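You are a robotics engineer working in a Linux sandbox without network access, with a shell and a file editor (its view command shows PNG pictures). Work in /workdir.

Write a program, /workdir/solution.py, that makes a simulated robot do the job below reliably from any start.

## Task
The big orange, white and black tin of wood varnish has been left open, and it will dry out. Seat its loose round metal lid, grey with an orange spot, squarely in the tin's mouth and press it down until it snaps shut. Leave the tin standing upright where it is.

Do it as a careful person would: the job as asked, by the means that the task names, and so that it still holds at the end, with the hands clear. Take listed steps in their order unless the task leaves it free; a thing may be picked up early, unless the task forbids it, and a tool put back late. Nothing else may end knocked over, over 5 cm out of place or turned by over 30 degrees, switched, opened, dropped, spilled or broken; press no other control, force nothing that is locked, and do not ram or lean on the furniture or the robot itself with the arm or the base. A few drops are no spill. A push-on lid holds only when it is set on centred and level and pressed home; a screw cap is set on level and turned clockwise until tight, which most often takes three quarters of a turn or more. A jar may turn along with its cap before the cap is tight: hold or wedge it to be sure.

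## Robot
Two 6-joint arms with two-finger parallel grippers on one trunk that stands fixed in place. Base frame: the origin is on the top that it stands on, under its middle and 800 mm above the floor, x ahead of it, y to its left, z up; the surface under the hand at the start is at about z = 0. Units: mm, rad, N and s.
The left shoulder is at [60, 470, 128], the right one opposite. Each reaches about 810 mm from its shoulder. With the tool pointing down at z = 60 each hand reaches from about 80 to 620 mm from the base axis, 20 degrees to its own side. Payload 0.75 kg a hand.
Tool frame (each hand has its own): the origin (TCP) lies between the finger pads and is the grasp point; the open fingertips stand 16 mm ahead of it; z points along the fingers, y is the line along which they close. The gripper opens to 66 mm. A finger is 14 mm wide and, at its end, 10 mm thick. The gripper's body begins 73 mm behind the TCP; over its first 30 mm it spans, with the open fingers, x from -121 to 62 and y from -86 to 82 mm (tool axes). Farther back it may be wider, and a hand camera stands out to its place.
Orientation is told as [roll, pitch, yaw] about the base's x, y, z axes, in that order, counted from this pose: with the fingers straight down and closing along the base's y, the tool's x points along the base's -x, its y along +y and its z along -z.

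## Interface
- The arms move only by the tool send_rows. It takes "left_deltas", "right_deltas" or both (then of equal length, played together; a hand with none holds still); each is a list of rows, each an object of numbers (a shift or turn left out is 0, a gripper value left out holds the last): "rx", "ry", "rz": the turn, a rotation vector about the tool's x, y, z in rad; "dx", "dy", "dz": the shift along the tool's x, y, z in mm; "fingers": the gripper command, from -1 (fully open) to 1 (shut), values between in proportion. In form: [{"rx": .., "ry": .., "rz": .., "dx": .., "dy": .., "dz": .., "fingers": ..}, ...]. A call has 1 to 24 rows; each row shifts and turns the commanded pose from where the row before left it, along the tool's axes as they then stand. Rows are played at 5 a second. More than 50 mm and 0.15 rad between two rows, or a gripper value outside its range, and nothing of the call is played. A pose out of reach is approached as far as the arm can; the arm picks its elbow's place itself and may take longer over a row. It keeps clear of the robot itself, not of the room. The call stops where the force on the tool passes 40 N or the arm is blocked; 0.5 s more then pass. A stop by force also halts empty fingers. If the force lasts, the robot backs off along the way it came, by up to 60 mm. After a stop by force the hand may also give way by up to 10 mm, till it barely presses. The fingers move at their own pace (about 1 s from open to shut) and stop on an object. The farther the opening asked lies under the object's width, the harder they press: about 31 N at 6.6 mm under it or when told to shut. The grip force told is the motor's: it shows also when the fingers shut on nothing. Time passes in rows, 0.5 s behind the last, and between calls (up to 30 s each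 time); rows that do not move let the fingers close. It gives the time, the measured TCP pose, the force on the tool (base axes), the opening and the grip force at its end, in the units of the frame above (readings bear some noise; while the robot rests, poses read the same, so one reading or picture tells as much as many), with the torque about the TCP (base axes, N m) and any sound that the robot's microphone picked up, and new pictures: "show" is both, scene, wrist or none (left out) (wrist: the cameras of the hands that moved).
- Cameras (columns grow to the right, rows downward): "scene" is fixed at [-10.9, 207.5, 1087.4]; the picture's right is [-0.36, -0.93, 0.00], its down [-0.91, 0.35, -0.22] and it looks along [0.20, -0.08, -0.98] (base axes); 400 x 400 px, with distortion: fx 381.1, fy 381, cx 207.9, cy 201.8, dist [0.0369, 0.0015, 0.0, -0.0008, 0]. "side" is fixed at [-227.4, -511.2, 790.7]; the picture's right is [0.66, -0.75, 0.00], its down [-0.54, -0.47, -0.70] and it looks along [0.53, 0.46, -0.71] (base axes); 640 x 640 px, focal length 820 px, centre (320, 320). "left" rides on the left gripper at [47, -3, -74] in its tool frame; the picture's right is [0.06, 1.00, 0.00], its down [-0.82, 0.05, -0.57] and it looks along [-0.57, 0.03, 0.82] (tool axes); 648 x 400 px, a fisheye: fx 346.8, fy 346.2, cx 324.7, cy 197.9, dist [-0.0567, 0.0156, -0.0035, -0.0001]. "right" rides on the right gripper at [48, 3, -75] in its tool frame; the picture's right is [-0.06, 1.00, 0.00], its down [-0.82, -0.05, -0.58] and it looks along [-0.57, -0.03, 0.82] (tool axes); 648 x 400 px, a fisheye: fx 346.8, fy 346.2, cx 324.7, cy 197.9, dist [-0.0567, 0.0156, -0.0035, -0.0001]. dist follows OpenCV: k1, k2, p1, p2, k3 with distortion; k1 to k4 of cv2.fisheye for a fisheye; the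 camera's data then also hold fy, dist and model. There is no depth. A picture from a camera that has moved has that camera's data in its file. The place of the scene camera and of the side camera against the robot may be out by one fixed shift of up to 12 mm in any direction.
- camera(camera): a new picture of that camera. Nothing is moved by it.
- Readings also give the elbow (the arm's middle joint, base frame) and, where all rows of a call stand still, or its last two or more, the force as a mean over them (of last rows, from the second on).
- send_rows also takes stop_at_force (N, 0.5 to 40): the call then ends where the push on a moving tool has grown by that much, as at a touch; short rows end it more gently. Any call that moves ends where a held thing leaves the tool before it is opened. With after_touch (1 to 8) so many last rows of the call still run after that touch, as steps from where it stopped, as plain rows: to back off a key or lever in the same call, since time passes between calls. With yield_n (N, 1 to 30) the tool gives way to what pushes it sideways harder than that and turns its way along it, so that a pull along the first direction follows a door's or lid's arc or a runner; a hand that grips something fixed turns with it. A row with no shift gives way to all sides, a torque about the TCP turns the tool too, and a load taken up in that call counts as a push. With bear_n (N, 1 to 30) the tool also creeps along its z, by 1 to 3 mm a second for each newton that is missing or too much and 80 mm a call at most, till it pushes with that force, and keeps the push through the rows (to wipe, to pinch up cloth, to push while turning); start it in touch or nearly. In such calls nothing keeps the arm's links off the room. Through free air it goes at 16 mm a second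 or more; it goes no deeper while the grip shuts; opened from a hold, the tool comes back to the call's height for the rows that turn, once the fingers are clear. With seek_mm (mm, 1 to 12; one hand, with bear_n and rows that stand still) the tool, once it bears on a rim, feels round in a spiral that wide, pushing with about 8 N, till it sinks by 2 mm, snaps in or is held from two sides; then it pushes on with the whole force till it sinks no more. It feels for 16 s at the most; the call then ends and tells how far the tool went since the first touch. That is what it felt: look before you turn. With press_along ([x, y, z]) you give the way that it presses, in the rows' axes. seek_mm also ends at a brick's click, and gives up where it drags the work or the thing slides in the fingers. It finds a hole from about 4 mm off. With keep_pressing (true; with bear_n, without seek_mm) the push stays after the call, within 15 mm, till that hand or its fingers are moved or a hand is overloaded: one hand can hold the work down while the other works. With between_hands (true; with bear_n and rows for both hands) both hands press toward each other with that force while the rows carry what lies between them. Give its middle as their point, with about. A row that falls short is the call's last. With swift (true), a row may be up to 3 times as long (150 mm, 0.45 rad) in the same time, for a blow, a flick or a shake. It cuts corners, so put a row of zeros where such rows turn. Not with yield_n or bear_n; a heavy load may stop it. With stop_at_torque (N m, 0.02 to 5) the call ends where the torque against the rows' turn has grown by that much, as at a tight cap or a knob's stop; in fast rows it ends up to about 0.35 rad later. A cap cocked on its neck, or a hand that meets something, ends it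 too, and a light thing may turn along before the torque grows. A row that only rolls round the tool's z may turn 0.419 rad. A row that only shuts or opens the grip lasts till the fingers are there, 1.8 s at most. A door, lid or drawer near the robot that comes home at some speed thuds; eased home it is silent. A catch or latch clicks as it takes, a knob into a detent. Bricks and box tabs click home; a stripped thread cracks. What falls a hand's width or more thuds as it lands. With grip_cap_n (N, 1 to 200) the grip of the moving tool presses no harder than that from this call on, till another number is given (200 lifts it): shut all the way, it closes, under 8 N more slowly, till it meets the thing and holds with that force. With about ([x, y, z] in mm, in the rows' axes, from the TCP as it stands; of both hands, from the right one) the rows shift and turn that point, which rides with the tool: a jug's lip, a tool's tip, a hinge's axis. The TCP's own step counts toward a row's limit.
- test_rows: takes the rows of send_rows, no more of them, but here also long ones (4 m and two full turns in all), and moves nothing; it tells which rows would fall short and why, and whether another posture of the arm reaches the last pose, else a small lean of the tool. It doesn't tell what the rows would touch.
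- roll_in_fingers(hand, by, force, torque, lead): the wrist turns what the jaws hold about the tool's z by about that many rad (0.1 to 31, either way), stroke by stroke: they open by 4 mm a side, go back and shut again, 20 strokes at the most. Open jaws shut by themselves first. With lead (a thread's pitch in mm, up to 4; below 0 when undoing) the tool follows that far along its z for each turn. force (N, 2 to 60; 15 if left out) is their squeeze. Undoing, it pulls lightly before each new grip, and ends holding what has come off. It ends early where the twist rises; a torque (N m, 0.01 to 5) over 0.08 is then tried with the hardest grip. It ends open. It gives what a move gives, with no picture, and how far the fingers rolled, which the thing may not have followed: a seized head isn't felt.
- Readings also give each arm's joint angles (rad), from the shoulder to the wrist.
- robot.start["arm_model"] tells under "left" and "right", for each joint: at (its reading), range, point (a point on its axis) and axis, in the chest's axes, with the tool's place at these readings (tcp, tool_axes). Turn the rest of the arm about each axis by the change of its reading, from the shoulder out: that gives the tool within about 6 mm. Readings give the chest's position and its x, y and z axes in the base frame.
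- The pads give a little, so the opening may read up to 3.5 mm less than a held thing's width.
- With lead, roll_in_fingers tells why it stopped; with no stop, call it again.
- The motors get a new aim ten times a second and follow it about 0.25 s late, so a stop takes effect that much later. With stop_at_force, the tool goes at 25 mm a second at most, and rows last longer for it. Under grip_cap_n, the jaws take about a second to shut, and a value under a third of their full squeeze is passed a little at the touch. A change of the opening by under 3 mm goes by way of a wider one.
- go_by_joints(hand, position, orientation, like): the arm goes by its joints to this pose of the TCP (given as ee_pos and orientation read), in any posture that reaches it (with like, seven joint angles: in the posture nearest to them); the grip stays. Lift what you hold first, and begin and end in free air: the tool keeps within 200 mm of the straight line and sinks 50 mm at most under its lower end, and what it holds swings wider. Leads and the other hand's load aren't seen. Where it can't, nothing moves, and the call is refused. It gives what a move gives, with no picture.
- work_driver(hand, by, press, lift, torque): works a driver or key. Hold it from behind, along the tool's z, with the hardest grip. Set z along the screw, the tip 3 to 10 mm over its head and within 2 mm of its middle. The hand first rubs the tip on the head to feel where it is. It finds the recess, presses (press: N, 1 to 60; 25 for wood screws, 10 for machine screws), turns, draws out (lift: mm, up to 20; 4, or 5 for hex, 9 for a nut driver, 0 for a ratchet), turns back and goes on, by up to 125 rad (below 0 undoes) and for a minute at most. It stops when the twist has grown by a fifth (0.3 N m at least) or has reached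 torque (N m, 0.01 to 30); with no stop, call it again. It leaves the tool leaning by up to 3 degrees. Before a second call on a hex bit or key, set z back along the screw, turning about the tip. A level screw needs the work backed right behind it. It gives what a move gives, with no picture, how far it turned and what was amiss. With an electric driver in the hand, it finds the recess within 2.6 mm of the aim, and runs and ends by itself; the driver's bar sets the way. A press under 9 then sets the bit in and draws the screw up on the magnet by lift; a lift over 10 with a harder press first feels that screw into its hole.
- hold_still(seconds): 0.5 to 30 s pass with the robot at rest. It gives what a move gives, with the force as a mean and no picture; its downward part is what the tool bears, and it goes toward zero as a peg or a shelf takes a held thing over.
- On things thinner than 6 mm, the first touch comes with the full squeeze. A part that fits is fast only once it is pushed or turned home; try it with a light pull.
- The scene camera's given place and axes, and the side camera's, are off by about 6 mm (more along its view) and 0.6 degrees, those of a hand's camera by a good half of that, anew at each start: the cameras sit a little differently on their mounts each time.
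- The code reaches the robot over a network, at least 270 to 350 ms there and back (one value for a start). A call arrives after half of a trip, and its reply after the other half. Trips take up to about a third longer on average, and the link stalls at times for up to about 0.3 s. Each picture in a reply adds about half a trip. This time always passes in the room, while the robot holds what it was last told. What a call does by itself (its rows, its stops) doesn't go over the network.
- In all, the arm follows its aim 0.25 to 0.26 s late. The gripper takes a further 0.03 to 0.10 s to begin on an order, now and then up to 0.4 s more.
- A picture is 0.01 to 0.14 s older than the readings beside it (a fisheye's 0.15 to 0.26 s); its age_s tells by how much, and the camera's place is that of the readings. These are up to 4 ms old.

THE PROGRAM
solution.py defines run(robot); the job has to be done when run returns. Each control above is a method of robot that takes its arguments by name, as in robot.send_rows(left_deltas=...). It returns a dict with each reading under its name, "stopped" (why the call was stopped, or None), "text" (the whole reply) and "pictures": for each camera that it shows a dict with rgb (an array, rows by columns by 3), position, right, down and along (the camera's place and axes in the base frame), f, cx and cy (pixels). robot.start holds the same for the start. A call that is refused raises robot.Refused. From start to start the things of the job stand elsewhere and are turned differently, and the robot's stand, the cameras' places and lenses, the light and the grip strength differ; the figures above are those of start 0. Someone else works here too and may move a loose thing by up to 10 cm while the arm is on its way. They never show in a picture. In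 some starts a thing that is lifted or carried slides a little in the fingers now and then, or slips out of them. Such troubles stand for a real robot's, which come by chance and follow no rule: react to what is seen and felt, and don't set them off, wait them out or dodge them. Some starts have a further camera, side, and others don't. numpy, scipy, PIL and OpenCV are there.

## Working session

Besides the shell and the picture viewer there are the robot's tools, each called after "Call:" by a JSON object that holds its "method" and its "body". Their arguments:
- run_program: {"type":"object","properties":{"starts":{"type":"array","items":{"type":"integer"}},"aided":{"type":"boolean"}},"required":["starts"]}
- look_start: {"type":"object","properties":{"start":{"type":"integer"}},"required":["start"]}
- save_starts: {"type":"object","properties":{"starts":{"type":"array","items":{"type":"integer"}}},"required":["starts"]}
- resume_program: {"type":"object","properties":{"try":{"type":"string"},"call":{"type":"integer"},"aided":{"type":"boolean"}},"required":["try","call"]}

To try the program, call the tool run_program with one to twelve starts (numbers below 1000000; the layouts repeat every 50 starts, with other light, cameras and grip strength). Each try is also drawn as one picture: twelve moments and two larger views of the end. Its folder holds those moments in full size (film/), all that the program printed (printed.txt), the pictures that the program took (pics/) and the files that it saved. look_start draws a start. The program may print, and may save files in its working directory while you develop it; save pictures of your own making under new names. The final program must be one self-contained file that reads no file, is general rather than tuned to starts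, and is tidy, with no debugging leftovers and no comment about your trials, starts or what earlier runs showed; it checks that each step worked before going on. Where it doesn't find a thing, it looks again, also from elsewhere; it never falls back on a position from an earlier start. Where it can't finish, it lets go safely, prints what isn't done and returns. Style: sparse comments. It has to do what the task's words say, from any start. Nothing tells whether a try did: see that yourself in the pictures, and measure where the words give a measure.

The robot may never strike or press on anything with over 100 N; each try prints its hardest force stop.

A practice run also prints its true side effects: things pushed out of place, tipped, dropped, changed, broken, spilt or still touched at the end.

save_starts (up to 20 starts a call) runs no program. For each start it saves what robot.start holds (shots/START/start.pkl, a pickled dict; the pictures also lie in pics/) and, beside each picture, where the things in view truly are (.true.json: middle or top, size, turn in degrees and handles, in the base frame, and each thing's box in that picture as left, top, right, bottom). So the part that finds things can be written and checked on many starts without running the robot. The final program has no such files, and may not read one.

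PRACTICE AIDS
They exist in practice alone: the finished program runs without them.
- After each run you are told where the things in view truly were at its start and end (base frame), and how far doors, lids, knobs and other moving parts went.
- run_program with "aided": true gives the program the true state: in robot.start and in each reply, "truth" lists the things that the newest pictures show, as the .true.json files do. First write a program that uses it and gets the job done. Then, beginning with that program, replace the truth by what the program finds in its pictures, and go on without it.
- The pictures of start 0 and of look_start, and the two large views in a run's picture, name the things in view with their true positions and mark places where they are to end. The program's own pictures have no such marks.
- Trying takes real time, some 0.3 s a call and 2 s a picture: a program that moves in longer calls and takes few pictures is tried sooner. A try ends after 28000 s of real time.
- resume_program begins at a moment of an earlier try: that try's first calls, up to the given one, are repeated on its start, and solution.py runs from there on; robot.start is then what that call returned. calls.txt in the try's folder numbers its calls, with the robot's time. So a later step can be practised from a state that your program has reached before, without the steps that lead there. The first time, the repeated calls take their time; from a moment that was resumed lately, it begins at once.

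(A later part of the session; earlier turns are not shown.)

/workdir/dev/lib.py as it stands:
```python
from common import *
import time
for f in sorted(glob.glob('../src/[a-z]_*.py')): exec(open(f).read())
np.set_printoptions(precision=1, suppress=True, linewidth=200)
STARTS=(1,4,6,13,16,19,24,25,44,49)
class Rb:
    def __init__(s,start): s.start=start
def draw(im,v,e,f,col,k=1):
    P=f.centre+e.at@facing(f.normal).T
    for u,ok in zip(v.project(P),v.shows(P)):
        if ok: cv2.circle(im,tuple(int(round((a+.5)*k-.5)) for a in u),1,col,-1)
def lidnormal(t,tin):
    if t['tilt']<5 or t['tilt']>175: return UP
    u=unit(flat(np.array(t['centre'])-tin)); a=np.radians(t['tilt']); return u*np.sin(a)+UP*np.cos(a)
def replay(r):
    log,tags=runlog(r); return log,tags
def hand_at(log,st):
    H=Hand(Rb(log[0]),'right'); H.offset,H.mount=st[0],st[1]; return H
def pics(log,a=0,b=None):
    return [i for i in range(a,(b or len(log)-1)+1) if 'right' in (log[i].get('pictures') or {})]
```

```bash
cd /workdir; cat src/e_hand.py; sed -n 1,330p src/f_job.py
```

```text
class Hand(Arm):
    """An arm with its camera, which picks its own poses and ways around the tin."""

    CAMERA = np.array([48.0, 3.0, -75.0])
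    SIGHT = frame([-np.sin(0.28), 0, np.cos(0.28)], [1, 0, 0])

    def __init__(self, robot, side):
        super().__init__(robot, side)
        self.mount = np.zeros(3)
        self.load = np.zeros((0, 3))

    def points(self, poses, width):
        shape = np.vstack([hand_points(width), self.load])
        return np.array([p + shape @ R.T for p, R in poses])

    def strain(self, poses, width, least=0.03):
        """How near some poses come to the joints' ends and to the robot itself; infinite if too near."""
        joints = np.array([self.ik(p, R) for p, R in poses])
        margin = min(map(self.margin, joints))
        if margin < least or np.abs(np.diff(joints, axis=0)).max(initial=0) > 2:
            return np.inf
        x, y, z = self.points(poses, width).reshape(-1, 3).T
        gap = min((np.hypot(x, y) - np.where(z < 110, POST_R, 30)).min(),
                  np.hypot(x - self.shoulder[0], y - self.shoulder[1]).min() - 80)
        return np.inf if gap < 15 else 5 * max(0, 0.4 - margin) + max(0, 50 - gap) / 25

    def lacking(self, pose):
        return max(0, SAFE_Z - self.points([pose], MAX_OPEN)[..., 2].min())

    def raised(self, p, R):
        return p + UP * self.lacking((p, R)), R

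    def sweep(self, p, R):
        """The way to a pose by the joints, over the top of the things on the table."""
        goal, way = self.nearest(p, R), []
        for s in np.linspace(0, 1, int(np.linalg.norm(goal - self.aim) / 0.11) + 2)[1:]:
            q = self.aim + (goal - self.aim) * s
            for _ in range(3):
                q[:3] += (self.ik(*self.raised(*self.fk(q))) - q)[:3] * 0.7
            way.append(self.fk(q))
        return way

    def travel(self, p, R, width=None, **options):
        if self.lacking(self.goal()) > 5:
            self.move(*self.raised(*self.goal()), step=20)
        above = self.raised(p, R)
        if not np.isfinite(self.strain(self.sweep(*above), self.width, -0.1)):
            self.follow(self.sweep(*self.rest()))
        self.follow(self.sweep(*above) + self.line(p, R, 12, above), width, **options)

    def rest(self):
        return self.shoulder + [250, -20 * np.sign(self.shoulder[1]), 180], frame(-UP, [-1, 0, 0])

    def aimed(self, target, direction, distance, roll):
        R = frame(direction, heading(roll)) @ self.SIGHT.T
        return target - direction * distance - R @ self.CAMERA, R

    def holds(self):
        return self.width == 0 and 1.2 < self.read("opening") < 9

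    def view(self, reply=None):
        reply = reply or self.reply
        (p0, R0), (p, R) = self.told(reply), self.pose(reply)
        view = View(reply["pictures"][self.side], p - R @ R0.T @ p0 + R @ self.mount, R @ R0.T)
        half = reply[f"{self.side}_opening"] / 2
        finger = [(x, half + y, TIP_Z - d)
                  for d in (0, 45) for x in (-2 - 0.17 * d, 9 + 0.33 * d) for y in (0, 2 + 0.55 * d)]
        for part in (np.array(finger), block((-20, 18), (half, half + 70), (-60, -42))):
            for side in (-1, 1):
                view = view.without(p + part * [1, side, 1] @ R.T, 4)
        return view

    def find_mount(self, replies):
        """Where the camera truly sits, from where it sees the fingertips."""
        shifts = []
        for reply in replies:
            p, R = self.told(reply)
            view = View(reply["pictures"][self.side], -R.T @ p, R.T)
            edges = finger_edges(reply[f"{self.side}_opening"])
            rough = view.search(edges, grid(np.zeros(3), 11, 1, np.arange(-10.5, 11, 1.5)), reach=0.8)
            tips = view.fit(edges, rough, 1e-4, reaches=(1.2, 0.8, 0.6, 0.6))
            if tips.score > 0.75:
                shifts.append(-tips.centre)
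        if shifts:
            self.mount = np.median(shifts, 0)

    def find_offsets(self, replies, near, covered, lift, lean):
        """Fits the joints' offsets to several looks at the tin. Returns the tin's place, and their spread in mm."""
        marks = []
        for reply in replies:
            view, (p, R) = self.view(reply), self.pose(reply)
            for k, found in enumerate(find_tin(view, near, 30 + lift, lift, lean, covered)):
                if found and found.score > 0.5:
                    ray = unit(found.centre - view.eye)
                    marks.append((k, self.joints(reply) - self.offset, (found.centre - p) @ R, found.normal @ R, ray))
        if len(marks) < 2:
            raise Setback("the hand's camera doesn't find the tin")

        def misses(x):
            out = []
            for k, q, centre, normal, ray in marks:
                p, R = self.fk(q + x[:6])
                miss = p + R @ centre - np.r_[x[6 + 2 * k:8 + 2 * k], TIN_H + k * FACE_Z]
                out += [(miss - ray * (miss @ ray) / 2) / 2, (R @ normal)[:2] / (0.06 if ray[2] < -0.92 else 0.02)]
            return np.concatenate(out)

        def errors(x):
            out, likely = misses(x), [0.02, 0.02, 0.02, 0.06, 0.04, 0.06]
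            return np.r_[out / (1 + out ** 2 / 2) ** 0.25, x[:6] / likely, (x[6:8] - x[8:]) / 100]

        x = least_squares(errors, np.r_[self.offset, near[:2], near[:2]], x_scale="jac").x
        self.aim = self.aim + x[:6] - self.offset
        self.offset = x[:6]
        return np.r_[x[6:8], TIN_H], 2 * np.linalg.norm(misses(x).reshape(-1, 5)[:, :3], axis=1).max()



def tin_room(points, top):
    """How far the nearest of some points is from the tin."""
    points = points.reshape(-1, 3) - top
    return np.maximum(np.hypot(points[:, 0], points[:, 1]) - TIN_R, points[:, 2]).min()


def held_at(point, place, R):
    """The pose that has a point of the tool at a place."""
    return place - R @ point, R


class Lever:
    """Poses for raising a flat lid about its foot, the edge that rests against the tin."""

    WIDTH = 48.0
    OUTER, BETWEEN, INNER = WIDTH / 2 + TIP_T, 0.0, -WIDTH / 2
    SPAN = 2 * LID_R

    def __init__(self, tin, toward, side):
        self.toward, self.side = toward, side
        self.foot = flat(tin) - toward * (TIN_R + 0.5)

    def pose(self, rise, lean, reach=SPAN, part=OUTER, push=0.0):
        R = frame(tipped(self.toward, lean), self.side * np.cross(UP, self.toward))
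        place = self.foot + self.toward * push + reach * tipped(-self.toward, 90 + rise)
        return held_at(TIP + [0, self.side * part, 0], place, R)

    def arc(self, rises):
        """The outer corner of one finger pushes all the way, so that the lid stays clamped."""
        knots = [0, 2, 15, 30, 45, 60]
        columns = [-4, -4, -4, -4, 5, 25], [104, 104, 104, 104, 103, 102], [7, 9, 14, 18, 19, 19]
        poses = []
        for rise in rises:
            lean, reach, push = (np.interp(rise, knots, column) for column in columns)
            poses.append(self.pose(rise, lean, reach, push=push))
        return poses

    def outline(self):
        return [self.pose(0, -4, self.SPAN + 15), self.pose(45, 5, push=19), self.pose(82, 48, push=15),
                self.pose(48, 44, self.SPAN - 22, self.INNER, 15)]

    def corner(self, pose, part=OUTER):
        return pose[0] + pose[1] @ (TIP + [0, self.side * part, 0]) - self.foot


class Job:
    BITE = 22.0  # how far the fingers reach in over the lid's edge
    PINCH = 24.0

    def __init__(self, robot):
        self.robot = robot
        self.arm, self.idle = Hand(robot, "right"), Hand(robot, "left")
        self.dice = np.random.default_rng(0)
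        self.setbacks = 0
        self.tin = self.home = self.table = self.hint = self.taken_at = None
        self.scene_shift = np.zeros(3)
        self.touched = self.squared = self.shut = False
        self.spot_side = 1

    def cost(self, poses, width):
        cost = self.arm.strain(poses, width)
        if np.isfinite(cost) and self.table:
            points = self.arm.points(poses, width).reshape(-1, 3)
            cost += max(0, 20 - self.table.room(points[points[:, 2] < 20])) / 4
            cost += max(0, 10 - self.table.room(points[points[:, 2] < 60])) / 8
        return cost + 0.1 * np.linalg.norm(self.arm.ik(*poses[0]) - self.arm.aim)

    def best(self, plans, purpose):
        """The cheapest of some (cost, plan) pairs; after setbacks the choice varies."""
        plans = [(cost + 0.15 * self.setbacks * self.dice.random(), plan) for cost, plan in plans if np.isfinite(cost)]
        if not plans:
            raise Setback(f"no way to {purpose}")
        return min(plans, key=lambda pair: pair[0])[1]

    def scene(self):
        return View(self.robot.camera(camera="scene")["pictures"]["scene"], self.scene_shift)

    def look(self, target, sights, across=None):
        """Looks at a place along one of some (direction, distance) lines, the first being the best."""
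        plans = []
        for rank, (direction, distance) in enumerate(sights):
            for roll in np.radians(np.arange(0, 360, 20)):
                pose = self.arm.aimed(target, direction, distance, roll)
                askew = 0 if across is None else abs(heading(roll) @ across) / 50
                plans.append((self.cost([pose], MAX_OPEN) + askew + 0.7 * rank, pose))
        if not any(np.isfinite(cost) for cost, _ in plans):
            return None
        self.arm.travel(*self.best(plans, "look"), width=MAX_OPEN, wait=2, show="wrist")
        return self.arm.view()

    def look_down(self, place, other=None):
        """Looks from above at a place, or at two."""
        other = place if other is None else other
        sights = [(-UP, 300), (-UP, 250), (tipped(unit(flat(place - self.arm.shoulder)), 20), 280)]
        view = self.look(flat(place + other) / 2 + UP * 60, sights, flat(other - place))
        if not view:
            raise Setback("no way to look from above")
        return view

    def look_from(self, azimuth, aside=0, slants=(35, 25)):
        sights = [(tipped(-heading(azimuth), slant), distance) for slant in slants for distance in (280, 230)]
        return self.look(flat(self.tin) + heading(azimuth) * aside + UP * 70, sights)

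    def note_tin(self, centre):
        """A move that the robot can't have caused gives the tin a new home."""
        centre = flat(centre) + UP * TIN_H
        if self.home is not None and apart(centre, self.tin) > (45 if self.touched else 10):
            self.home = self.home + centre - self.tin
        self.tin, self.touched = centre, False

    def scan(self):
        """With the hand out of the way, finds the tin, a hint of the lid and the bare table."""
        self.arm.travel(*self.arm.rest())
        view, middle = self.scene(), np.array([250, -100, TIN_H])
        tin = find_tin(view, middle, 400, 1, 0.01, False)[0] or find_tin(view, middle, 400, 1, 0.01)[0]
        places = [np.array([x, y, TIN_H]) for x in (170, 380) for y in (-250, -70, 110)]
        while not tin and places:
            place = places.pop(0)
            tin = find_tin(self.look_down(place), place, 160, 36, 0.1)[0]
        if not tin:
            raise Setback("the tin is nowhere to be seen")
        self.note_tin(tin.centre)
        lid = find_lying(view, self.tin, 320, 1, 0.01)
        self.hint = lid.centre if lid else None
        self.table = Table(view, self.tin, lid)

    def prepare(self):
        """Clears the other hand away, and calibrates the working arm on the tin."""
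        arm = self.arm
        self.idle.travel(*self.idle.rest())
        self.scan()
        covered = bool(find_tin(self.look_down(self.tin), self.tin, 66, 36, 0.1)[1])
        replies = [arm.reply]
        for azimuth in np.radians([-75, -15, 45, -135, -45, -105]):
            if len(replies) < 4 and self.look_from(azimuth):
                replies.append(arm.reply)
        arm.find_mount(replies)
        tin = self.tin
        for lift, lean in ((36, 0.1), (12, 0.04), (12, 0.03), (12, 0.03)):
            tin, spread = arm.find_offsets(replies, tin, covered, lift, lean)
        if spread > 4 + self.setbacks:
            raise Setback("the looks at the tin don't agree")
        self.scene_shift = self.scene_shift + tin - self.tin
        self.hint = None if self.hint is None else self.hint + tin - self.tin
        self.table.view.eye = self.table.view.eye + tin - self.tin
        self.tin = self.home = tin

    def survey(self):
        """A fresh look at the tin and the lid. Returns the lid."""
        lid = self.find_from_above()
        if not lid:
            self.scan()
            lid = self.find_from_above() or self.look_around()
        if not lid:
            raise Setback("the lid is nowhere to be seen")
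        self.hint = lid.centre
        return lid

    def find_from_above(self):
        view = self.look_down(self.tin, self.hint)
        tin, lid = find_tin(view, self.tin, 110, 12, 0.04)
        if not tin:
            return None
        self.note_tin(tin.centre)
        lid = lid or find_lying(view, tin.centre, 300, 12, 0.02)
        return lid and lid._replace(centre=flat(lid.centre) + UP * (FACE_Z + TIN_H * is_on_tin(lid)))

    def find_from_side(self, azimuth):
        view = self.look_from(azimuth, 45, (35, 25, 15, 5))
        if not view:
            return None
        tin = find_tin(view, self.tin, 25, 12, 0.04, False)[0]
        top = tin.centre if tin else self.tin
        lid = find_leaning(view, top, LID_FACE) or find_lying(view, top, 300, 12, 0.02)
        lid = lid or find_leaning(view, top, LID_BACK)
        return lid and lid._replace(centre=lid.centre + self.tin - top)

    def look_around(self):
        for azimuth in np.radians([-20, 50, -85, 115, -150]):
            lid = self.find_from_side(azimuth)
            if lid and is_leaning(lid):
                return self.find_from_side(bearing(lid.normal)) or lid
            if lid:
                self.hint = lid.centre
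                return self.find_from_above()
        return None

    def look_close(self, lid, pose, width):
        """Finds the lid once more from the posture that will touch it."""
        self.arm.travel(*pose, width=width, wait=2, show="wrist")
        view = self.arm.view()
        found = refit_leaning(view, lid) if is_leaning(lid) else find_level(view, lid.edges, lid.centre, 20, 12, 0.02)
        if not found:
            raise Setback("the lid isn't where it was")
        return found

    def levers(self, azimuth):
        for side in (1, -1):
            lever = Lever(self.tin, -heading(azimuth), side)
            yield self.cost(lever.outline(), Lever.WIDTH), lever

    def round_tin(self, lid, azimuth):
        """The way for a flat lid's middle to a place next to the tin."""
        start, away = bearing(lid.centre - self.tin), apart(lid.centre, self.tin)
        swing = (azimuth - start + np.pi) % (2 * np.pi) - np.pi
        steps = np.linspace(0, 1, int((abs(swing) * 130 + abs(away - 110)) / 8) + 2)
        bulge = min(1, abs(swing)) * max(0, 130 - away)
        return [flat(self.tin) + heading(start + swing * s) * (away + (110 - away) * s + bulge * np.sin(np.pi * s))
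                for s in steps], swing

    def take_flat(self, lid):
        """Raises the lid where it lies if that is a good place for it, or else draws it to one."""
        start, away = bearing(lid.centre - self.tin), apart(lid.centre, self.tin)
        plans = []
        for azimuth in start + np.radians(np.arange(-170, 180, 10)):
            way, swing = self.round_tin(lid, azimuth)
            cost, lever = min(self.levers(azimuth), key=lambda pair: pair[0])
            ready = abs(swing) < 0.01 and away < 122
            if not ready:
                room = self.table.room(np.array(way[1:])) - LID_R
                cost += 1 + abs(swing) + np.clip(8 - room, 0, 30) / 6
            plans.append((cost, (ready, lever, way)))
        ready, lever, way = self.best(plans, "raise the lid")
        if ready:
            self.raise_flat(lid, lever)
        else:
            self.drag(lid, [place + UP * LID_T for place in way])

    def drag(self, lid, way):
        """Presses the shut fingers on the lid and draws it along a way."""
        arm, plans = self.arm, []
        outs = [unit(flat(place - self.tin)) for place in way]
        for lean in (0, 12, 24):
            for roll in np.radians(np.arange(0, 360, 30)):
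                turns = [frame(tipped(-out, lean), turn(UP * roll) @ out) for out in outs]
                poses = [held_at(TIP, place, R) for place, R in zip(way, turns)]
                poses = [(p + UP * (LID_T - low), R) for (p, R), low in zip(poses, arm.points(poses, 0)[..., 2].min(1))]
                if tin_room(arm.points(poses, 0), self.tin) > 12:
                    plans.append((self.cost(poses[::4] + poses[-1:], 0) + lean / 40, poses))
        poses = self.best(plans, "draw the lid along")
        fix = self.land(lid, *poses[0])[0]
        arm.follow([(p + fix - UP * 0.5, R) for p, R in poses], touching=True)
        arm.shift(UP * 30, step=10)
        self.hint = way[-1]

    def land(self, lid, p, R):
        """Sets the shut fingers on the lid. Returns how far that is from the plan, and the unloaded force reading."""
        fix = self.look_close(lid, (p - R[:, 2] * 120, R), 0).centre - lid.centre
        self.arm.move(p + fix + UP * 9, step=12)
        self.touched = True
        unloaded = self.arm.touch_down(25)
        return self.arm.goal()[0] - p, unloaded

    def raise_flat(self, lid, lever):
        """Swings the lid up against the tin, lets it sink back onto the other finger and grips it."""
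        arm = self.arm
        landing = apart(lid.centre, self.tin) - TIN_R + LID_R + 8
        p, R = lever.pose(0, -4, landing)
        fix = self.look_close(lid, (p + UP * 50, R), Lever.WIDTH).centre - lid.centre
        lever.foot = lever.foot + fix
        arm.move(p + fix + UP * 9, R, step=12)
        arm.touch_down(20)
        arm.relax()
        lever.foot[2] += lever.corner(arm.pose())[2]
        self.touched = True
        arm.move(*lever.arc([0])[0], step=4, touching=True)
        arm.follow(lever.arc(np.interp(np.arange(1, 13), [0, 4, 8, 12], [0, 2, 15, 30])), touching=True)
        corner = lever.corner(arm.pose())
        slid = corner @ lever.toward + np.sqrt(Lever.SPAN ** 2 - corner[2] ** 2) + 1.5
        arm.follow(lever.arc(np.linspace(32.5, 60, 12)), touching=True)
        lever.foot = lever.foot + lever.toward * slid
        reach = min(np.linalg.norm(lever.corner(arm.pose())), Lever.SPAN) - 2.5
        arm.follow([lever.pose(60 + 22 * s, 25 + 21 * s, reach) for s in np.arange(1, 9) / 8])
        for _ in range(2):
            arm.move(*lever.pose(65, 48, Lever.SPAN + 1, Lever.BETWEEN), step=4, wait=1)
        arm.move(*lever.pose(48, 44, Lever.SPAN - self.BITE, Lever.INNER), step=5)
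        arm.move(*lever.pose(48, 42, Lever.SPAN - self.BITE, Lever.BETWEEN), step=5, width=0, wait=4, touching=True)
        self.lift(UP * 40 - lever.toward * 30, lever.side if lid.edges is LID_FACE else -lever.side,
                  TIP + [0, 0, LID_R - self.BITE])

    def pinch(self, lid, top, side, flip, entry, pitch, splay):
        """Poses to look at a leaning lid, to start, to meet its edge and to grip it; and its middle in the hand."""
        level = unit(np.cross(UP, lid.normal))
        edge, back = (side * level * np.cos(a) + np.cross(lid.normal, level) * np.sin(a)
                      for a in np.radians([entry, pitch]))
        z = -back * np.cos(np.radians(splay)) - lid.normal * np.sin(np.radians(splay))
        R = frame(z, flip * np.cross(lid.normal, back))
        p = lid.centre + edge * LID_R + lid.normal * 4.5 - R @ TIP
        grip = p + z * self.BITE
        ease = np.clip(3 - tin_room(grip + hand_points(self.PINCH) @ R.T, top), 0, 12) * 1.3
        reach = self.BITE * back - LID_R * edge
        poses = [(p - z * 30 + lid.normal * 75, R), (p - z * 20, R), (p, R), (grip + lid.normal * ease, R)]
        return poses, TIP + [reach @ R[:, 0], 0, -reach @ back], ease

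    def take_leaning(self, lid):
        """Pinches a leaning lid by its side, where the tin curves away behind it."""
        arm, plans = self.arm, []
        for plan in itertools.product((1, -1), (1, -1), (20, 30, 40), (40, 50, 60, 70), (0, 10, 20)):
            poses, _, ease = self.pinch(lid, self.tin, *plan)
            entry, pitch, splay = plan[2:]
            room = tin_room(arm.points(poses[2:3], self.PINCH), self.tin)
            if room > 2 and pitch - entry <= 40 and arm.points(poses, self.PINCH)[..., 2].min() > 30:
                cost = max(0, 7 - room) / 3 + ease / 6 + splay / 20 + (pitch - entry) / 40
                plans.append((cost + self.cost(poses, self.PINCH), plan))
        plan = self.best(plans, "pinch the lid")
        found = self.look_close(lid, self.pinch(lid, self.tin, *plan)[0][0], self.PINCH)
        (_, start, edge, grip), middle, _ = self.pinch(found, self.tin + found.centre - lid.centre, *plan)
        arm.move(start[0] - start[1][:, 2] * 10, start[1], step=15)
        arm.move(*start, step=5)
        self.touched = True
        arm.follow(arm.line(*edge, step=6) + arm.line(*grip, step=5, start=edge), touching=True)
        arm.grip(0)
        side = np.sign(grip[1][:, 1] @ lid.normal)
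        self.lift(UP * 25 + flat(lid.normal) * 30, side if lid.edges is LID_FACE else -side, middle)

    def lift(self, by, spot_side, middle):
        self.taken_at = self.arm.goal()
        self.arm.shift(by, step=8, wait=1)
        if not self.arm.holds():
            raise Setback("the fingers didn't get the lid")
        self.spot_side = spot_side
        self.arm.load = middle + ring(LID_R, 0, ANY).at[:, [0, 2, 1]]

    def lay_pose(self, top, out, pitch):
        """Holds the lid just over the rim, as near the middle as the lower finger allows."""
        z = tipped(-out, 90 - pitch)
        R = frame(z, self.spot_side * np.cross(UP, z))
        middle = self.arm.load.mean(0)
        jut, edge = unit(flat(R @ (TIP - middle))), (self.arm.load - middle) @ R.T
        fingers = np.vstack([hand_points(width) for width in (4, 20, 36)]) @ R.T
```

```bash
cd /workdir; sed -n 322,490p src/f_job.py; cat dev/b.sh; cat dev/spy.py
```

```text
        self.arm.load = middle + ring(LID_R, 0, ANY).at[:, [0, 2, 1]]

    def lay_pose(self, top, out, pitch):
        """Holds the lid just over the rim, as near the middle as the lower finger allows."""
        z = tipped(-out, 90 - pitch)
        R = frame(z, self.spot_side * np.cross(UP, z))
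        middle = self.arm.load.mean(0)
        jut, edge = unit(flat(R @ (TIP - middle))), (self.arm.load - middle) @ R.T
        fingers = np.vstack([hand_points(width) for width in (4, 20, 36)]) @ R.T
        for offset in range(10, 46):
            over_rim = np.linalg.norm(edge + jut * offset, axis=1) > MOUTH_R - 3
            p = top + jut * offset + UP * (LID_T / 2 + 2.5 - edge[over_rim, 2].min()) - R @ middle
            if tin_room(p + fingers, top) > 10:
                break
        return p, R

    def lay(self):
        """Lays the held lid on the tin, spot up and jutting out toward the hand."""
        arm, plans = self.arm, []
        for azimuth in np.radians(np.arange(0, 360, 15)):
            for pitch in (13, 17, 21):
                p, R = self.lay_pose(self.tin, heading(azimuth), pitch)
                poses = [(p + heading(azimuth) * 60 + UP * 110 + R[:, 0] * 17, R), (p, R)]
                plans.append((self.cost(poses, 54) + pitch / 8, (poses[0], heading(azimuth), pitch)))
        hover, out, pitch = self.best(plans, "lay the lid on")
        arm.travel(*hover, wait=2, show="wrist")
        p, R = arm.pose()
        tin = find_tin(arm.view().without(p + arm.load @ R.T, 6), self.tin, 120, 12, 0.04, False)[0]
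        if not tin:
            self.scan()
        if not tin or not arm.holds():
            raise Setback("the tin isn't where it was" if arm.holds() else "the lid has slipped out")
        self.note_tin(tin.centre)
        p, R = self.lay_pose(tin.centre, out, pitch)
        arm.move(p + UP * 30, R, step=15)
        self.touched, self.squared, self.hint = True, False, None
        for _ in range(3):
            arm.move(p + UP * 12, step=6)
            arm.move(p, step=4, wait=1, touching=True)
            height = arm.pose()[0][2]
            arm.grip(20)
            if arm.pose()[0][2] < height + 2.5:
                return self.let_go(out)
            arm.grip(0)  # the lower finger met the rim
            arm.shift(UP * 12, step=6, touching=True)
            p = p + out * 7
        raise Setback("the rim is in the fingers' way")

    def let_go(self, out):
        self.arm.load = self.arm.load[:0]
        for width in (36, 52):
            self.arm.grip(width)
        self.arm.shift(out * 40, step=8)

    def centre(self, lid):
        """The open fingers push the lid until both meet the tin, which squares it with the rim."""
        arm, plans = self.arm, []
        meet, clear = np.sqrt(TIN_R ** 2 - (MAX_OPEN / 2) ** 2), apart(lid.centre, self.tin) + 14
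        for swerve in (0, -0.3, 0.3, -0.6, 0.6):
            out = heading(bearing(lid.centre - self.tin) + swerve)
            for flip, lead in ((1, -2.0), (-1, 12.0)):
                p, R = held_at([lead, 0, TIP_Z], self.tin + out * meet - UP * 11, frame(-UP, flip * out))
                poses = [held_at(TIP, lid.centre + UP * 110, R), (p + out * clear, R), (p - out * 6, R)]
                plans.append((self.cost(poses, MAX_OPEN) + 4 * abs(swerve) + 0.7 * (flip < 0), poses))
        hover, start, end = self.best(plans, "centre the lid")
        fix = self.look_close(lid, hover, MAX_OPEN).centre - lid.centre
        arm.move(start[0] + fix + UP * 45, step=20)
        arm.move(start[0] + fix, step=10)
        self.touched, self.squared, self.hint = True, True, None
        arm.move(end[0] + fix, step=3, wait=1, touching=True)
        arm.shift(unit(start[0] - end[0]) * 14, step=4)

    def land_on_top(self, lid, place):
        poses = [held_at(TIP, place, frame(-UP, heading(roll))) for roll in np.arange(12) * np.pi / 6]
        return self.land(lid, *self.best([(self.cost([pose], 0), pose) for pose in poses], "press on the lid"))[1]

    def press(self, lid):
        unloaded = self.land_on_top(lid, lid.centre)
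        self.arm.bear_down(unloaded + 18)
        self.arm.follow([], wait=3)
        self.arm.shift(UP * 35, step=6)
        self.shut = self.squared = "snap" in self.arm.heard
        if not self.shut:
            raise Setback("the lid didn't snap")

    def put_back(self, lid):
        """Bears on the shut tin behind its middle, so that it can't tip, and slides it home."""
        arm, way = self.arm, self.home - self.tin
        unloaded = self.land_on_top(lid, lid.centre - unit(way) * 30)
        arm.bear_down(unloaded + 14)
        target = arm.pose()[0] + way
        for _ in range(4):
            left = flat(target - arm.pose()[0])
            if left @ unit(way) > 2:
                arm.shift(left, step=3, touching=True)
        arm.shift(-flat(arm.lag()), step=3, touching=True)
        arm.shift(UP * 35, step=6)

    def step(self):
        """Does the next thing that the job needs. Returns True when nothing is left to do."""
        if self.home is None:
            self.prepare()
        if self.carries():
            self.lay()
            return False
        lid = self.survey()
        offset = apart(lid.centre, self.tin)
        if not is_on_tin(lid):
            self.take_leaning(lid) if is_leaning(lid) else self.take_flat(lid)
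        elif not self.shut and offset > (2.5 if self.squared else 1.5):
            self.centre(lid)
        elif not self.shut:
            self.press(lid)
        elif apart(self.tin, self.home) > 7:
            self.put_back(lid)
        else:
            return True
        return False

    def carries(self):
        if not self.arm.holds():
            self.arm.load = self.arm.load[:0]
        return len(self.arm.load) > 0

    def back_off(self):
        if self.arm.lacking(self.arm.goal()) > 5:
            self.arm.shift(-self.arm.goal()[1][:, 2] * 35 + UP * 8, step=8, touching=True)

    def withdraw(self):
        """Puts the lid back if it is still in the fingers, and takes the hand away."""
        if self.carries():
            p, R = self.taken_at
            self.arm.travel(p, R)
            self.arm.grip(20)
            self.let_go(-R[:, 2])
        self.arm.travel(*self.arm.rest())

    def attempt(self, action):
        try:
            return action()
        except Setback as setback:
            print(f"Setback: {setback}")
            self.setbacks += 1
            if action != self.back_off:
                self.attempt(self.back_off)
            return False

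    def do(self):
        done = False
        for _ in range(30):
            done = self.attempt(self.step)
            if done or self.setbacks > 3:
                break
        self.attempt(self.withdraw)
        if done:
            print("The lid is shut, and the tin stands where it stood.")
        elif self.shut:
            print("The lid is shut. Not done: the tin may stand a little off its place.")
        else:
            print("Not done: the lid is not shut on the tin.")


def run(robot):
    Job(robot).do()
#!/bin/bash
# b.sh [extra dev files]: builds solution.py from src/ plus dev extras
cd /workdir/dev; cat ../src/[a-z]_*.py "$@" > /workdir/solution.py; python3 -m py_compile /workdir/solution.py


import pickle, time, traceback
np.set_printoptions(precision=1, suppress=True, linewidth=200)
class Spy:
    def __init__(s,r): s.r=r; s.start=r.start; s.Refused=r.Refused; s.log=[r.start]; s.tags=[]; s.lines=[]
    def __getattr__(s,n):
        def f(*a,**k):
            rep=getattr(s.r,n)(*a,**k); s.log.append(rep)
            if rep.get('stopped'): print('STOP',len(s.log)-1,rep['stopped'][:100]); s.lines.append('STOP %d %s'%(len(s.log)-1,rep['stopped'][:100]))
            if rep.get('heard'): s.lines.append('HEARD %d %s'%(len(s.log)-1,rep['heard']))
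            return rep
        return f
    def thing(s,name):
        for rep in s.log[::-1]:
            for t in (rep.get('truth') or []):
                if t['name']==name: return t
def _wrap(name):
    f=getattr(Job,name)
    def g(self,*a,**k):
        b=self.robot; n0=len(b.log); r=None
        st=(self.arm.offset.copy(),self.arm.mount.copy(),self.tin,self.scene_shift.copy())
        try:
            r=f(self,*a,**k); return r
        finally:
            b.tags.append((name,n0,len(b.log)-1,st)); m=''
            T,L=b.thing('wood varnish tin'),b.thing('lid')
            if name=='prepare': m='off %s'%np.degrees(self.arm.offset)
            if name=='survey' and r:
                m='%s %s t%.0f home %s'%('F' if r.edges is LID_FACE else 'B',r.centre-flat(self.tin),np.degrees(np.arccos(r.normal[2])),(self.tin-self.home)[:2])
                if T and L: m+=' | %s t%d'%(np.array(L['centre'])-flat(T['centre']),L['tilt'])
            if name=='look_close' and r: m='fix %s %.2f'%(r.centre-a[0].centre,r.score)
            if name in('raise_flat','take_leaning'): m='open %.1f'%self.arm.read('opening')
            b.lines.append('%s %d %s'%(name,len(b.log)-1,m))
    setattr(Job,name,g)
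for _n in ('prepare','survey','look_close','drag','raise_flat','take_leaning','lay','centre','press','put_back'): _wrap(_n)
_run=run
def run(robot):
    b=Spy(robot)
    try: _run(b)
    except Exception: traceback.print_exc(limit=-4); print(traceback.format_exc(limit=-4))
    open('stages.txt','w').write('\n'.join(b.lines)+'\n'); print(' '.join(t[0][:4] for t in b.tags if t[0] not in('survey','look_close','prepare')))
    pickle.dump((b.log,b.tags),open('log.pkl','wb'))
```

```bash
cd /workdir; cat src/c_see.py src/d_find.py; cat dev/tr.py; cat dev/p1.py
```

```text
WARM, DARK, EITHER, ANY = range(4)  # an edge's inner side is more orange, darker, one of these, or just differs
Edges = namedtuple("Edges", "at along across kind")
Found = namedtuple("Found", "centre normal score edges")


def ring(radius, height, kind, angles=np.arange(48) * np.pi / 24, rise=0.0):
    out = np.stack([np.cos(angles), np.sin(angles), 0 * angles], 1)
    across = out * np.cos(rise) + UP * np.sin(rise)
    return Edges(out * radius + UP * height, np.cross(UP, out), across, np.full(len(out), kind))


def joined(parts):
    return Edges(*(np.concatenate(field) for field in zip(*parts)))


def tin_edges(eye, covered=False):
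    """The edges that the tin shows to an eye, both counted from the middle of its mouth."""
    toward, away = bearing(eye), np.hypot(eye[0], eye[1])
    half = np.arccos(min(1, TIN_R / away))
    parts = [ring(MOUTH_R, 0, EITHER, np.arange(24) * np.pi / 12) if covered else ring(MOUTH_R, 0, WARM),
             ring(RIM_R, 0, ANY, toward + np.linspace(half, 2 * np.pi - half, 72 if covered else 32))]
    if away - TIN_R > 0.2 * eye[2]:
        near = toward + np.linspace(-half, half, 24) * 0.85
        parts += [ring(BODY_R, BAND_Z, WARM, near, np.pi / 2), ring(FOOT_R, 1 - TIN_H, ANY, near[::2], -np.pi / 4)]
        for height in np.linspace(-12, 12 - TIN_H, 8):
            sides = ring(BODY_R, height, ANY, toward + np.array([-half, half]))
            parts.append(sides._replace(along=np.array([UP, UP])))
    return joined(parts)


def finger_edges(width):
    parts, s = [], np.linspace(0.2, 0.8, 8)[:, None]
    for side in (-1, 1):
        corners = np.array([[10.0, 4.2, 11.8], [8.7, 0, TIP_Z], [-1.6, 0, TIP_Z], [-2.9, 0, 5.0]])
        corners = (corners + [0, width / 2, 0]) * [1, side, 1]
        outward = np.array([[0, 1.0, 1], [0, -1, 0], [0, -1, 0]]) * [1, side, 1]
        for a, b, out in zip(corners, corners[1:], outward):
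            parts.append(Edges(a + (b - a) * s, unit(b - a) + 0 * s, unit(out) + 0 * s, np.full(len(s), DARK)))
    return joined(parts)


SPOT = ring(SPOT_R, 0, WARM)
LID_FACE = joined([ring(EDGE_R, 0, ANY), SPOT])
LID_BACK = ring(EDGE_R, 0, DARK)
TIN_TOP = joined([ring(MOUTH_R, 0, WARM), ring(RIM_R, 0, ANY)])


def sample(image, uv):
    spots = uv.reshape(-1, 2).astype(np.float32)
    spots = np.pad(spots, ((0, -len(spots) % 1024), (0, 0))).reshape(-1, 1024, 2)
    values = cv2.remap(image, spots, None, cv2.INTER_LINEAR, borderMode=cv2.BORDER_REPLICATE)
    return values.ravel()[:uv.size // 2].reshape(uv.shape[:-1])


class View:
    """A picture with its camera, and the parts of it that nothing covers."""

    def __init__(self, picture, shift=0.0, spin=np.eye(3)):
        self.eye = spin @ picture["position"] + shift
        self.axes = spin @ np.array([picture["right"], picture["down"], picture["along"]]).T
        self.focal = np.array([picture["f"], picture.get("fy", picture["f"])])
        self.middle = np.array([picture["cx"], picture["cy"]])
        self.dist = np.array(picture.get("dist", [0] * 5), float)
        self.fisheye = picture.get("model") == "fisheye"
        rgb = cv2.GaussianBlur(picture["rgb"].astype(np.float32), (0, 0), 0.7)
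        self.light = np.log(rgb.mean(2) + 15) / 0.25
        self.warm = (rgb[..., 0] - rgb[..., 2]) / 30
        self.open = np.pad(np.ones_like(self.warm)[2:-2, 2:-2], 2)

    def project(self, points):
        x, y, z = np.moveaxis((points - self.eye) @ self.axes, -1, 0)
        k = self.dist
        if self.fisheye:
            r = np.hypot(x, y) + 1e-9
            t = np.minimum(np.arctan2(r, z), 1.4)
            gain = t * np.polyval([k[3], k[2], k[1], k[0], 1], t * t) / r
            u, v = x * gain, y * gain
        else:
            x, y = x / z, y / z
            r = x * x + y * y
            gain = np.polyval([k[4], k[1], k[0], 1], r)
            u = x * gain + 2 * k[2] * x * y + k[3] * (r + 2 * x * x)
            v = y * gain + 2 * k[3] * x * y + k[2] * (r + 2 * y * y)
        return np.stack([u, v], -1) * self.focal + self.middle

    def shows(self, points):
        return sample(self.open, self.project(points)) > 0.5

    def without(self, points, margin=2):
        view = copy.copy(self)
        view.open = self.open.copy()
        hull = cv2.convexHull(self.project(points).round().astype(np.int32))
        cv2.fillConvexPoly(view.open, hull, 0)
        cv2.polylines(view.open, [hull], True, 0, 2 * margin)
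        return view

    def contrast(self, kind, inner, outer):
        warm = sample(self.warm, inner) - sample(self.warm, outer)
        light = sample(self.light, outer) - sample(self.light, inner)
        return np.choose(kind, [warm, light, np.maximum(warm, light / 2), np.abs(light)])

    def scores(self, edges, centres, axes, reach):
        """How well the edges show, from 0 to 1, at each of many poses."""
        at = centres[:, None] + edges.at @ np.swapaxes(axes, -1, -2)
        reach = max(reach, 1.3 * np.linalg.norm(centres.mean(0) - self.eye) / self.focal[0])
        across = reach * edges.across @ np.swapaxes(axes, -1, -2)
        inner, outer = self.project(at - across), self.project(at + across)
        seen = sample(self.open, (inner + outer) / 2) > 0.5
        votes = np.clip(self.contrast(edges.kind, inner, outer), -1, 1)
        votes = np.where(edges.kind == ANY, 1.5 * votes - 0.5, votes)
        return (votes * seen).sum(1) / np.maximum(seen.sum(1) + 4, 0.5 * len(edges.at))

    def search(self, edges, centres, normals=UP[None], reach=3.0):
        scores = self.scores(edges, centres, np.array([facing(n) for n in normals]), reach)
        best = scores.argmax()
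        return Found(centres[best % len(centres)], normals[best % len(normals)], scores[best], edges)

    def rate(self, edges, found, reach=2.0):
        return self.search(edges, found.centre[None], found.normal[None], reach).score

    def fit(self, edges, guess, lean=0.02, lift=20.0, reaches=(4, 3, 2, 1.5, 1.5)):
        """Refines a place and a normal; lean and lift tell how far off the normal and the height may be."""
        base, x = facing(guess.normal), np.r_[guess.centre, 0, 0]
        units = np.array([1, 1, 1, 0.01, 0.01])
        prior = 1 / np.array([20, 20, lift, lean, lean])

        def pixels(x, offset=0.0):
            return self.project(x[:3] + (edges.at + offset) @ (base @ turn([x[3], x[4], 0])).T)

        for reach in reaches:
            uv = pixels(x)
            along = pixels(x, edges.along) - uv
            normal = along[:, ::-1] * [1, -1] / np.linalg.norm(along, axis=1, keepdims=True)
            normal *= np.sign(((pixels(x, edges.across) - uv) * normal).sum(1))[:, None]
            width = max(1.5, reach * self.focal[0] / np.linalg.norm(x[:3] - self.eye))
            steps = np.arange(-width, width, 0.25)
            line = uv[:, None] + normal[:, None] * steps[:, None]
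            strength = self.contrast(edges.kind[:, None], line - normal[:, None], line + normal[:, None])
            best = (strength * np.exp(-0.5 * (steps / width) ** 2)).argmax(1)
            target = line[np.arange(len(uv)), best]
            trust = np.clip(strength[np.arange(len(uv)), best] * 2 - 0.3, 0, 1) * (sample(self.open, target) > 0.5)
            trust *= np.where(edges.kind == WARM, 4, 1)
            slopes = np.stack([((pixels(x + d) - uv) * normal).sum(1) for d in np.diag(units)], 1) / units
            step = np.zeros(5)
            for _ in range(6):
                miss = steps[best] - slopes @ step
                weighted = slopes.T * trust / (1 + (miss / max(0.5, width / 4)) ** 2)
                step = np.linalg.solve(weighted @ slopes + np.diag(prior ** 2),
                                       weighted @ steps[best] - prior ** 2 * (x - np.r_[guess.centre, 0, 0]))
            x = x + step
        found = Found(x[:3], (base @ turn([x[3], x[4], 0]))[:, 2], 0.0, edges)
        return found._replace(score=self.rate(edges, found))


def grid(middle, half, step, heights=(0,)):
    side = np.arange(-(half // step), half // step + 1) * step
    points = np.stack(np.meshgrid(side, side, heights), -1).reshape(-1, 3)
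    return middle + points[np.hypot(points[:, 0], points[:, 1]) <= half]


def outline(found, radius):
    return found.centre + ring(radius, 0, ANY).at @ facing(found.normal).T


def tin_hull(top):
    return np.vstack([top + ring(RIM_R, height, ANY).at for height in (0, -TIN_H / 2, -TIN_H)])


def locate(view, edges, near, reach, lift):
    """The best place for a level thing within reach of a point, and within lift of its height."""
    places = grid(near, reach, 5, np.arange(-(lift // 12), lift // 12 + 1) * 12)
    uv = view.project(places)
    inside = (np.abs(uv - view.middle) < view.middle + 20).all(1)
    places = places[inside & (np.hypot(places[:, 0], places[:, 1]) > POST_R + 20)]
    if not len(places):
        return Found(near, UP, 0.0, edges)
    rough = view.search(edges, places, reach=4)
    return view.search(edges, grid(rough.centre, 6, 2, np.array([-1, -0.5, 0, 0.5, 1]) * min(lift, 8)), reach=2)


def has_spot(view, lid):
    spot, face = (sample(view.warm, view.project(outline(lid, radius))) for radius in (9, 30))
    return view.rate(SPOT, lid) > 0.55 and np.percentile(spot, 30) > np.percentile(face, 75) + 0.5


def is_lid(view, lid):
    if lid.edges is LID_FACE:
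        return lid.score > 0.5 and has_spot(view, lid)
    return lid.score > 0.7 and view.shows(outline(lid, 25)).mean() > 0.6 and not has_spot(view, lid)


def find_level(view, edges, near, reach, lift, lean):
    """A level lid with a given side up."""
    lid = view.fit(edges, locate(view, edges, near, reach, lift), lean, lift / 4)
    if not is_lid(view, lid):
        return None
    if edges is LID_FACE and is_on_tin(lid):  # there its edge is easily taken for the tin's
        return view.fit(SPOT, lid._replace(normal=UP), lean, lift / 4)._replace(edges=edges)
    return lid


def find_tin(view, near, reach, lift, lean, covered=True):
    """The middle of the tin's mouth, and the lid if it lies on the tin."""
    lid = find_level(view, LID_FACE, near + UP * FACE_Z, reach + TIN_R, lift, lean) if covered else None
    if lid:
        view = view.without(outline(lid, EDGE_R + 0.5), 1)
        under = lid.centre - UP * FACE_Z
        tin = locate(view, tin_edges(view.eye - under, True), under, TIN_R + 8, 0)._replace(normal=lid.normal)
        lift, lean = 3.0, lean / 2
    else:
        edges = TIN_TOP if unit(view.eye - near)[2] > 0.6 else tin_edges(view.eye - near)
        tin = view.fit(edges, locate(view, edges, near, reach, lift), lean, lift / 2)
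    edges = tin_edges(view.eye - tin.centre, bool(lid))
    tin = view.fit(edges, tin, lean, lift / 4)
    return (tin if tin.score > (0.4 if lid else 0.5) else None), lid


def find_leaning(view, top, edges):
    around, tilt = (a.ravel() for a in np.meshgrid(np.radians(np.arange(0, 360, 3)), np.radians(np.arange(48, 91, 3))))
    out = np.stack([np.cos(around), np.sin(around), 0 * around], 1)
    normals = out * np.sin(tilt)[:, None] + UP * np.cos(tilt)[:, None]
    slopes = UP * np.sin(tilt)[:, None] - out * np.cos(tilt)[:, None]
    centres = top - UP * TIN_H + out * (TIN_R + 2 * LID_R * np.cos(tilt))[:, None] + slopes * LID_R + normals * FACE_Z
    sight = view.eye - centres
    shown = (sight * normals).sum(1) > 0.3 * np.linalg.norm(sight, axis=1)
    shown &= (sight * out).sum(1) > 0
    if not shown.any():
        return None
    return refit_leaning(view, view.search(edges, centres[shown], normals[shown]))


def refit_leaning(view, lid):
    near = view.search(lid.edges, grid(lid.centre, 8, 2, (-4, -2, 0, 2, 4)), lid.normal[None], 2)
    lid = view.fit(lid.edges, near, 0.05, 2.0)
    return lid if is_lid(view, lid) else None


def find_lying(view, top, reach, lift, lean):
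    """The lid flat on the table, either way up."""
    beside, near = view.without(tin_hull(top), 1), flat(top) + UP * FACE_Z
    return (find_level(beside, LID_FACE, near, reach, lift, lean)
            or find_level(beside, LID_BACK, near, reach, lift, lean))


def is_leaning(lid):
    return lid.normal[2] < 0.8


def is_on_tin(lid):
    return lid.centre[2] > 0.8 * TIN_H


class Table:
    """Tells bare table from the things on it, by the scene picture."""

    def __init__(self, view, top, lid):
        for known in [tin_hull(top), flat(top) + ring(95, 0, ANY).at] + ([outline(lid, LID_R)] if lid else []):
            view = view.without(known, 3)
        tint = view.warm * 30 / np.exp(view.light / 4)
        around = view.project(grid(flat(top), 220, 10))
        around = around[sample(view.open, around) > 0.5]
        light = sample(view.light, around)
        usual = np.percentile(light, 60)
        odd = (tint > np.median(sample(tint, around)[light >= usual]) + 0.13) | (view.light < usual - 3.6)
        odd = cv2.morphologyEx((odd * view.open).astype(np.uint8), cv2.MORPH_OPEN, np.ones((2, 2), np.uint8))
        self.view, self.gap = view, cv2.distanceTransform(1 - odd, cv2.DIST_L2, 3)

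    def room(self, points):
        """How far the nearest of some points is from anything else on the table, or from its near edge."""
        if not len(points):
            return np.inf
        below = points * [1, 1, 0]
        scale = np.linalg.norm(below - self.view.eye, axis=1) / self.view.focal[0]
        return min((sample(self.gap, self.view.project(below)) * scale).min(), below[:, 0].min() + 50)


from lib import *
import sys
# tr.py run stage [nth]: trace of a stage
r,stage=sys.argv[1:3]; log,tags=runlog(r)
for t in [t for t in tags if t[0]==stage][int(sys.argv[3]) if len(sys.argv)>3 else 0:][:1]:
    H=hand_at(log,t[3]); T0=np.array(truth(log,'wood varnish tin',t[1])['centre']); L0=np.array(truth(log,'lid',t[1])['centre'])
    u=unit(flat(T0-L0)); v=np.cross(UP,u); M=np.array([u,v,UP]); O=flat(T0)
    print('u',u,'tin',T0,'mine',t[3][2])
    for i in range(t[1],t[2]+1):
        rep=log[i]
        if 'right_ee_pos' not in rep: continue
        p,R=H.pose(rep); th={x['name']:x for x in rep.get('truth') or []}; L=th.get('lid'); T=th.get('wood varnish tin')
        print(i,'%.1f'%rep['time_s'],'tip',M@(p+R@TIP-flat(t[3][2])),'z',M@R[:,2]*57.3,'op %.1f f %.0f'%(rep['right_opening'],rep['right_finger_force']),'F',M@rep['right_ft_force'],'| lid',(M@(L['centre']-O),L['tilt']) if L else '','tin',(M@(T['centre']-O),T.get('tilt')) if T else '')
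from lib import *
# offline plans for every layout
class Stop(Exception): pass
import sys
LEAN={1:(-3,74,67),5:(33,-63,70),25:(61,13,82),29:(7,-74,66),43:(49,-37,83),13:(49,-40,82),14:(45,55,72),20:(50,52,70),45:(62,-5,83)}
for i in [int(a) for a in sys.argv[1:]] or range(50):
    s,th=load(i); J=Job(Rb(s)); v=View(s['pictures']['scene']); t=flat(th['wood varnish tin']['centre'])+UP*117
    if i in(6,8,22,44,49): continue
    f,_=find_tin(v,t,40,1,.01,False); v=View(s['pictures']['scene'],t-f.centre); J.tin=t
    lid=find_lying(v,t,t,250,1,.01); J.table=Table(v,t,lid); J.arm.aim=J.arm.ik(*J.arm.aimed(flat(t),-UP,360,3.))
    t0=time.time(); costs=[]
    ob=J.best
    def best(plans,purpose):
        plans=list(plans); r=ob(plans,purpose); c=min(p[0] for p in plans)
        if purpose=='raise the lid': print('az %.0f D %.0f -> az %.0f side %d %s cost %.1f'%(np.degrees(bearing(lid.centre-t)),apart(lid.centre,t),np.degrees(bearing(-r[1].toward)),r[1].side,'ready' if r[0] else 'drag',c),end=' | ')
        elif purpose=='draw it along': print('drag cost %.1f lean %.0f'%(c,np.degrees(np.arccos(-r[0][1][2,2]))),end=' | ')
        elif purpose=='pinch the lid': print('pinch cost %.1f'%c,r,end=' | ')
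        else: print(purpose,'cost %.1f az %.0f pitch %d'%(c,np.degrees(bearing(r[1])),r[2]),end=' | ')
        return r
    J.best=best
    def stop(*a,**k): raise Stop
    J.arm.travel=stop
    print(i,end=' ')
    try:
        if i in LEAN:
            x,y,ti=LEAN[i]; u=unit([x,y,0]); a=np.radians(ti); n=u*np.sin(a)+UP*np.cos(a)
            J.take_leaning(Found(flat(t)+u*(53+52*np.cos(a))+UP*52*np.sin(a)+n*3,n,1,LID_FACE))
        else: J.take_flat(lid)
    except Stop: pass
    except Setback as e: print(e,end=' | ')
    J.arm.load=TIP+[-20,0,25]+ring(LID_R,0,ANY).at[:,[0,2,1]]
    for J.spot_side in (1,-1):
        try: J.lay()
        except Stop: pass
        except Setback as e: print(e,end=' | ')
    print('%.1fs'%(time.time()-t0))
```

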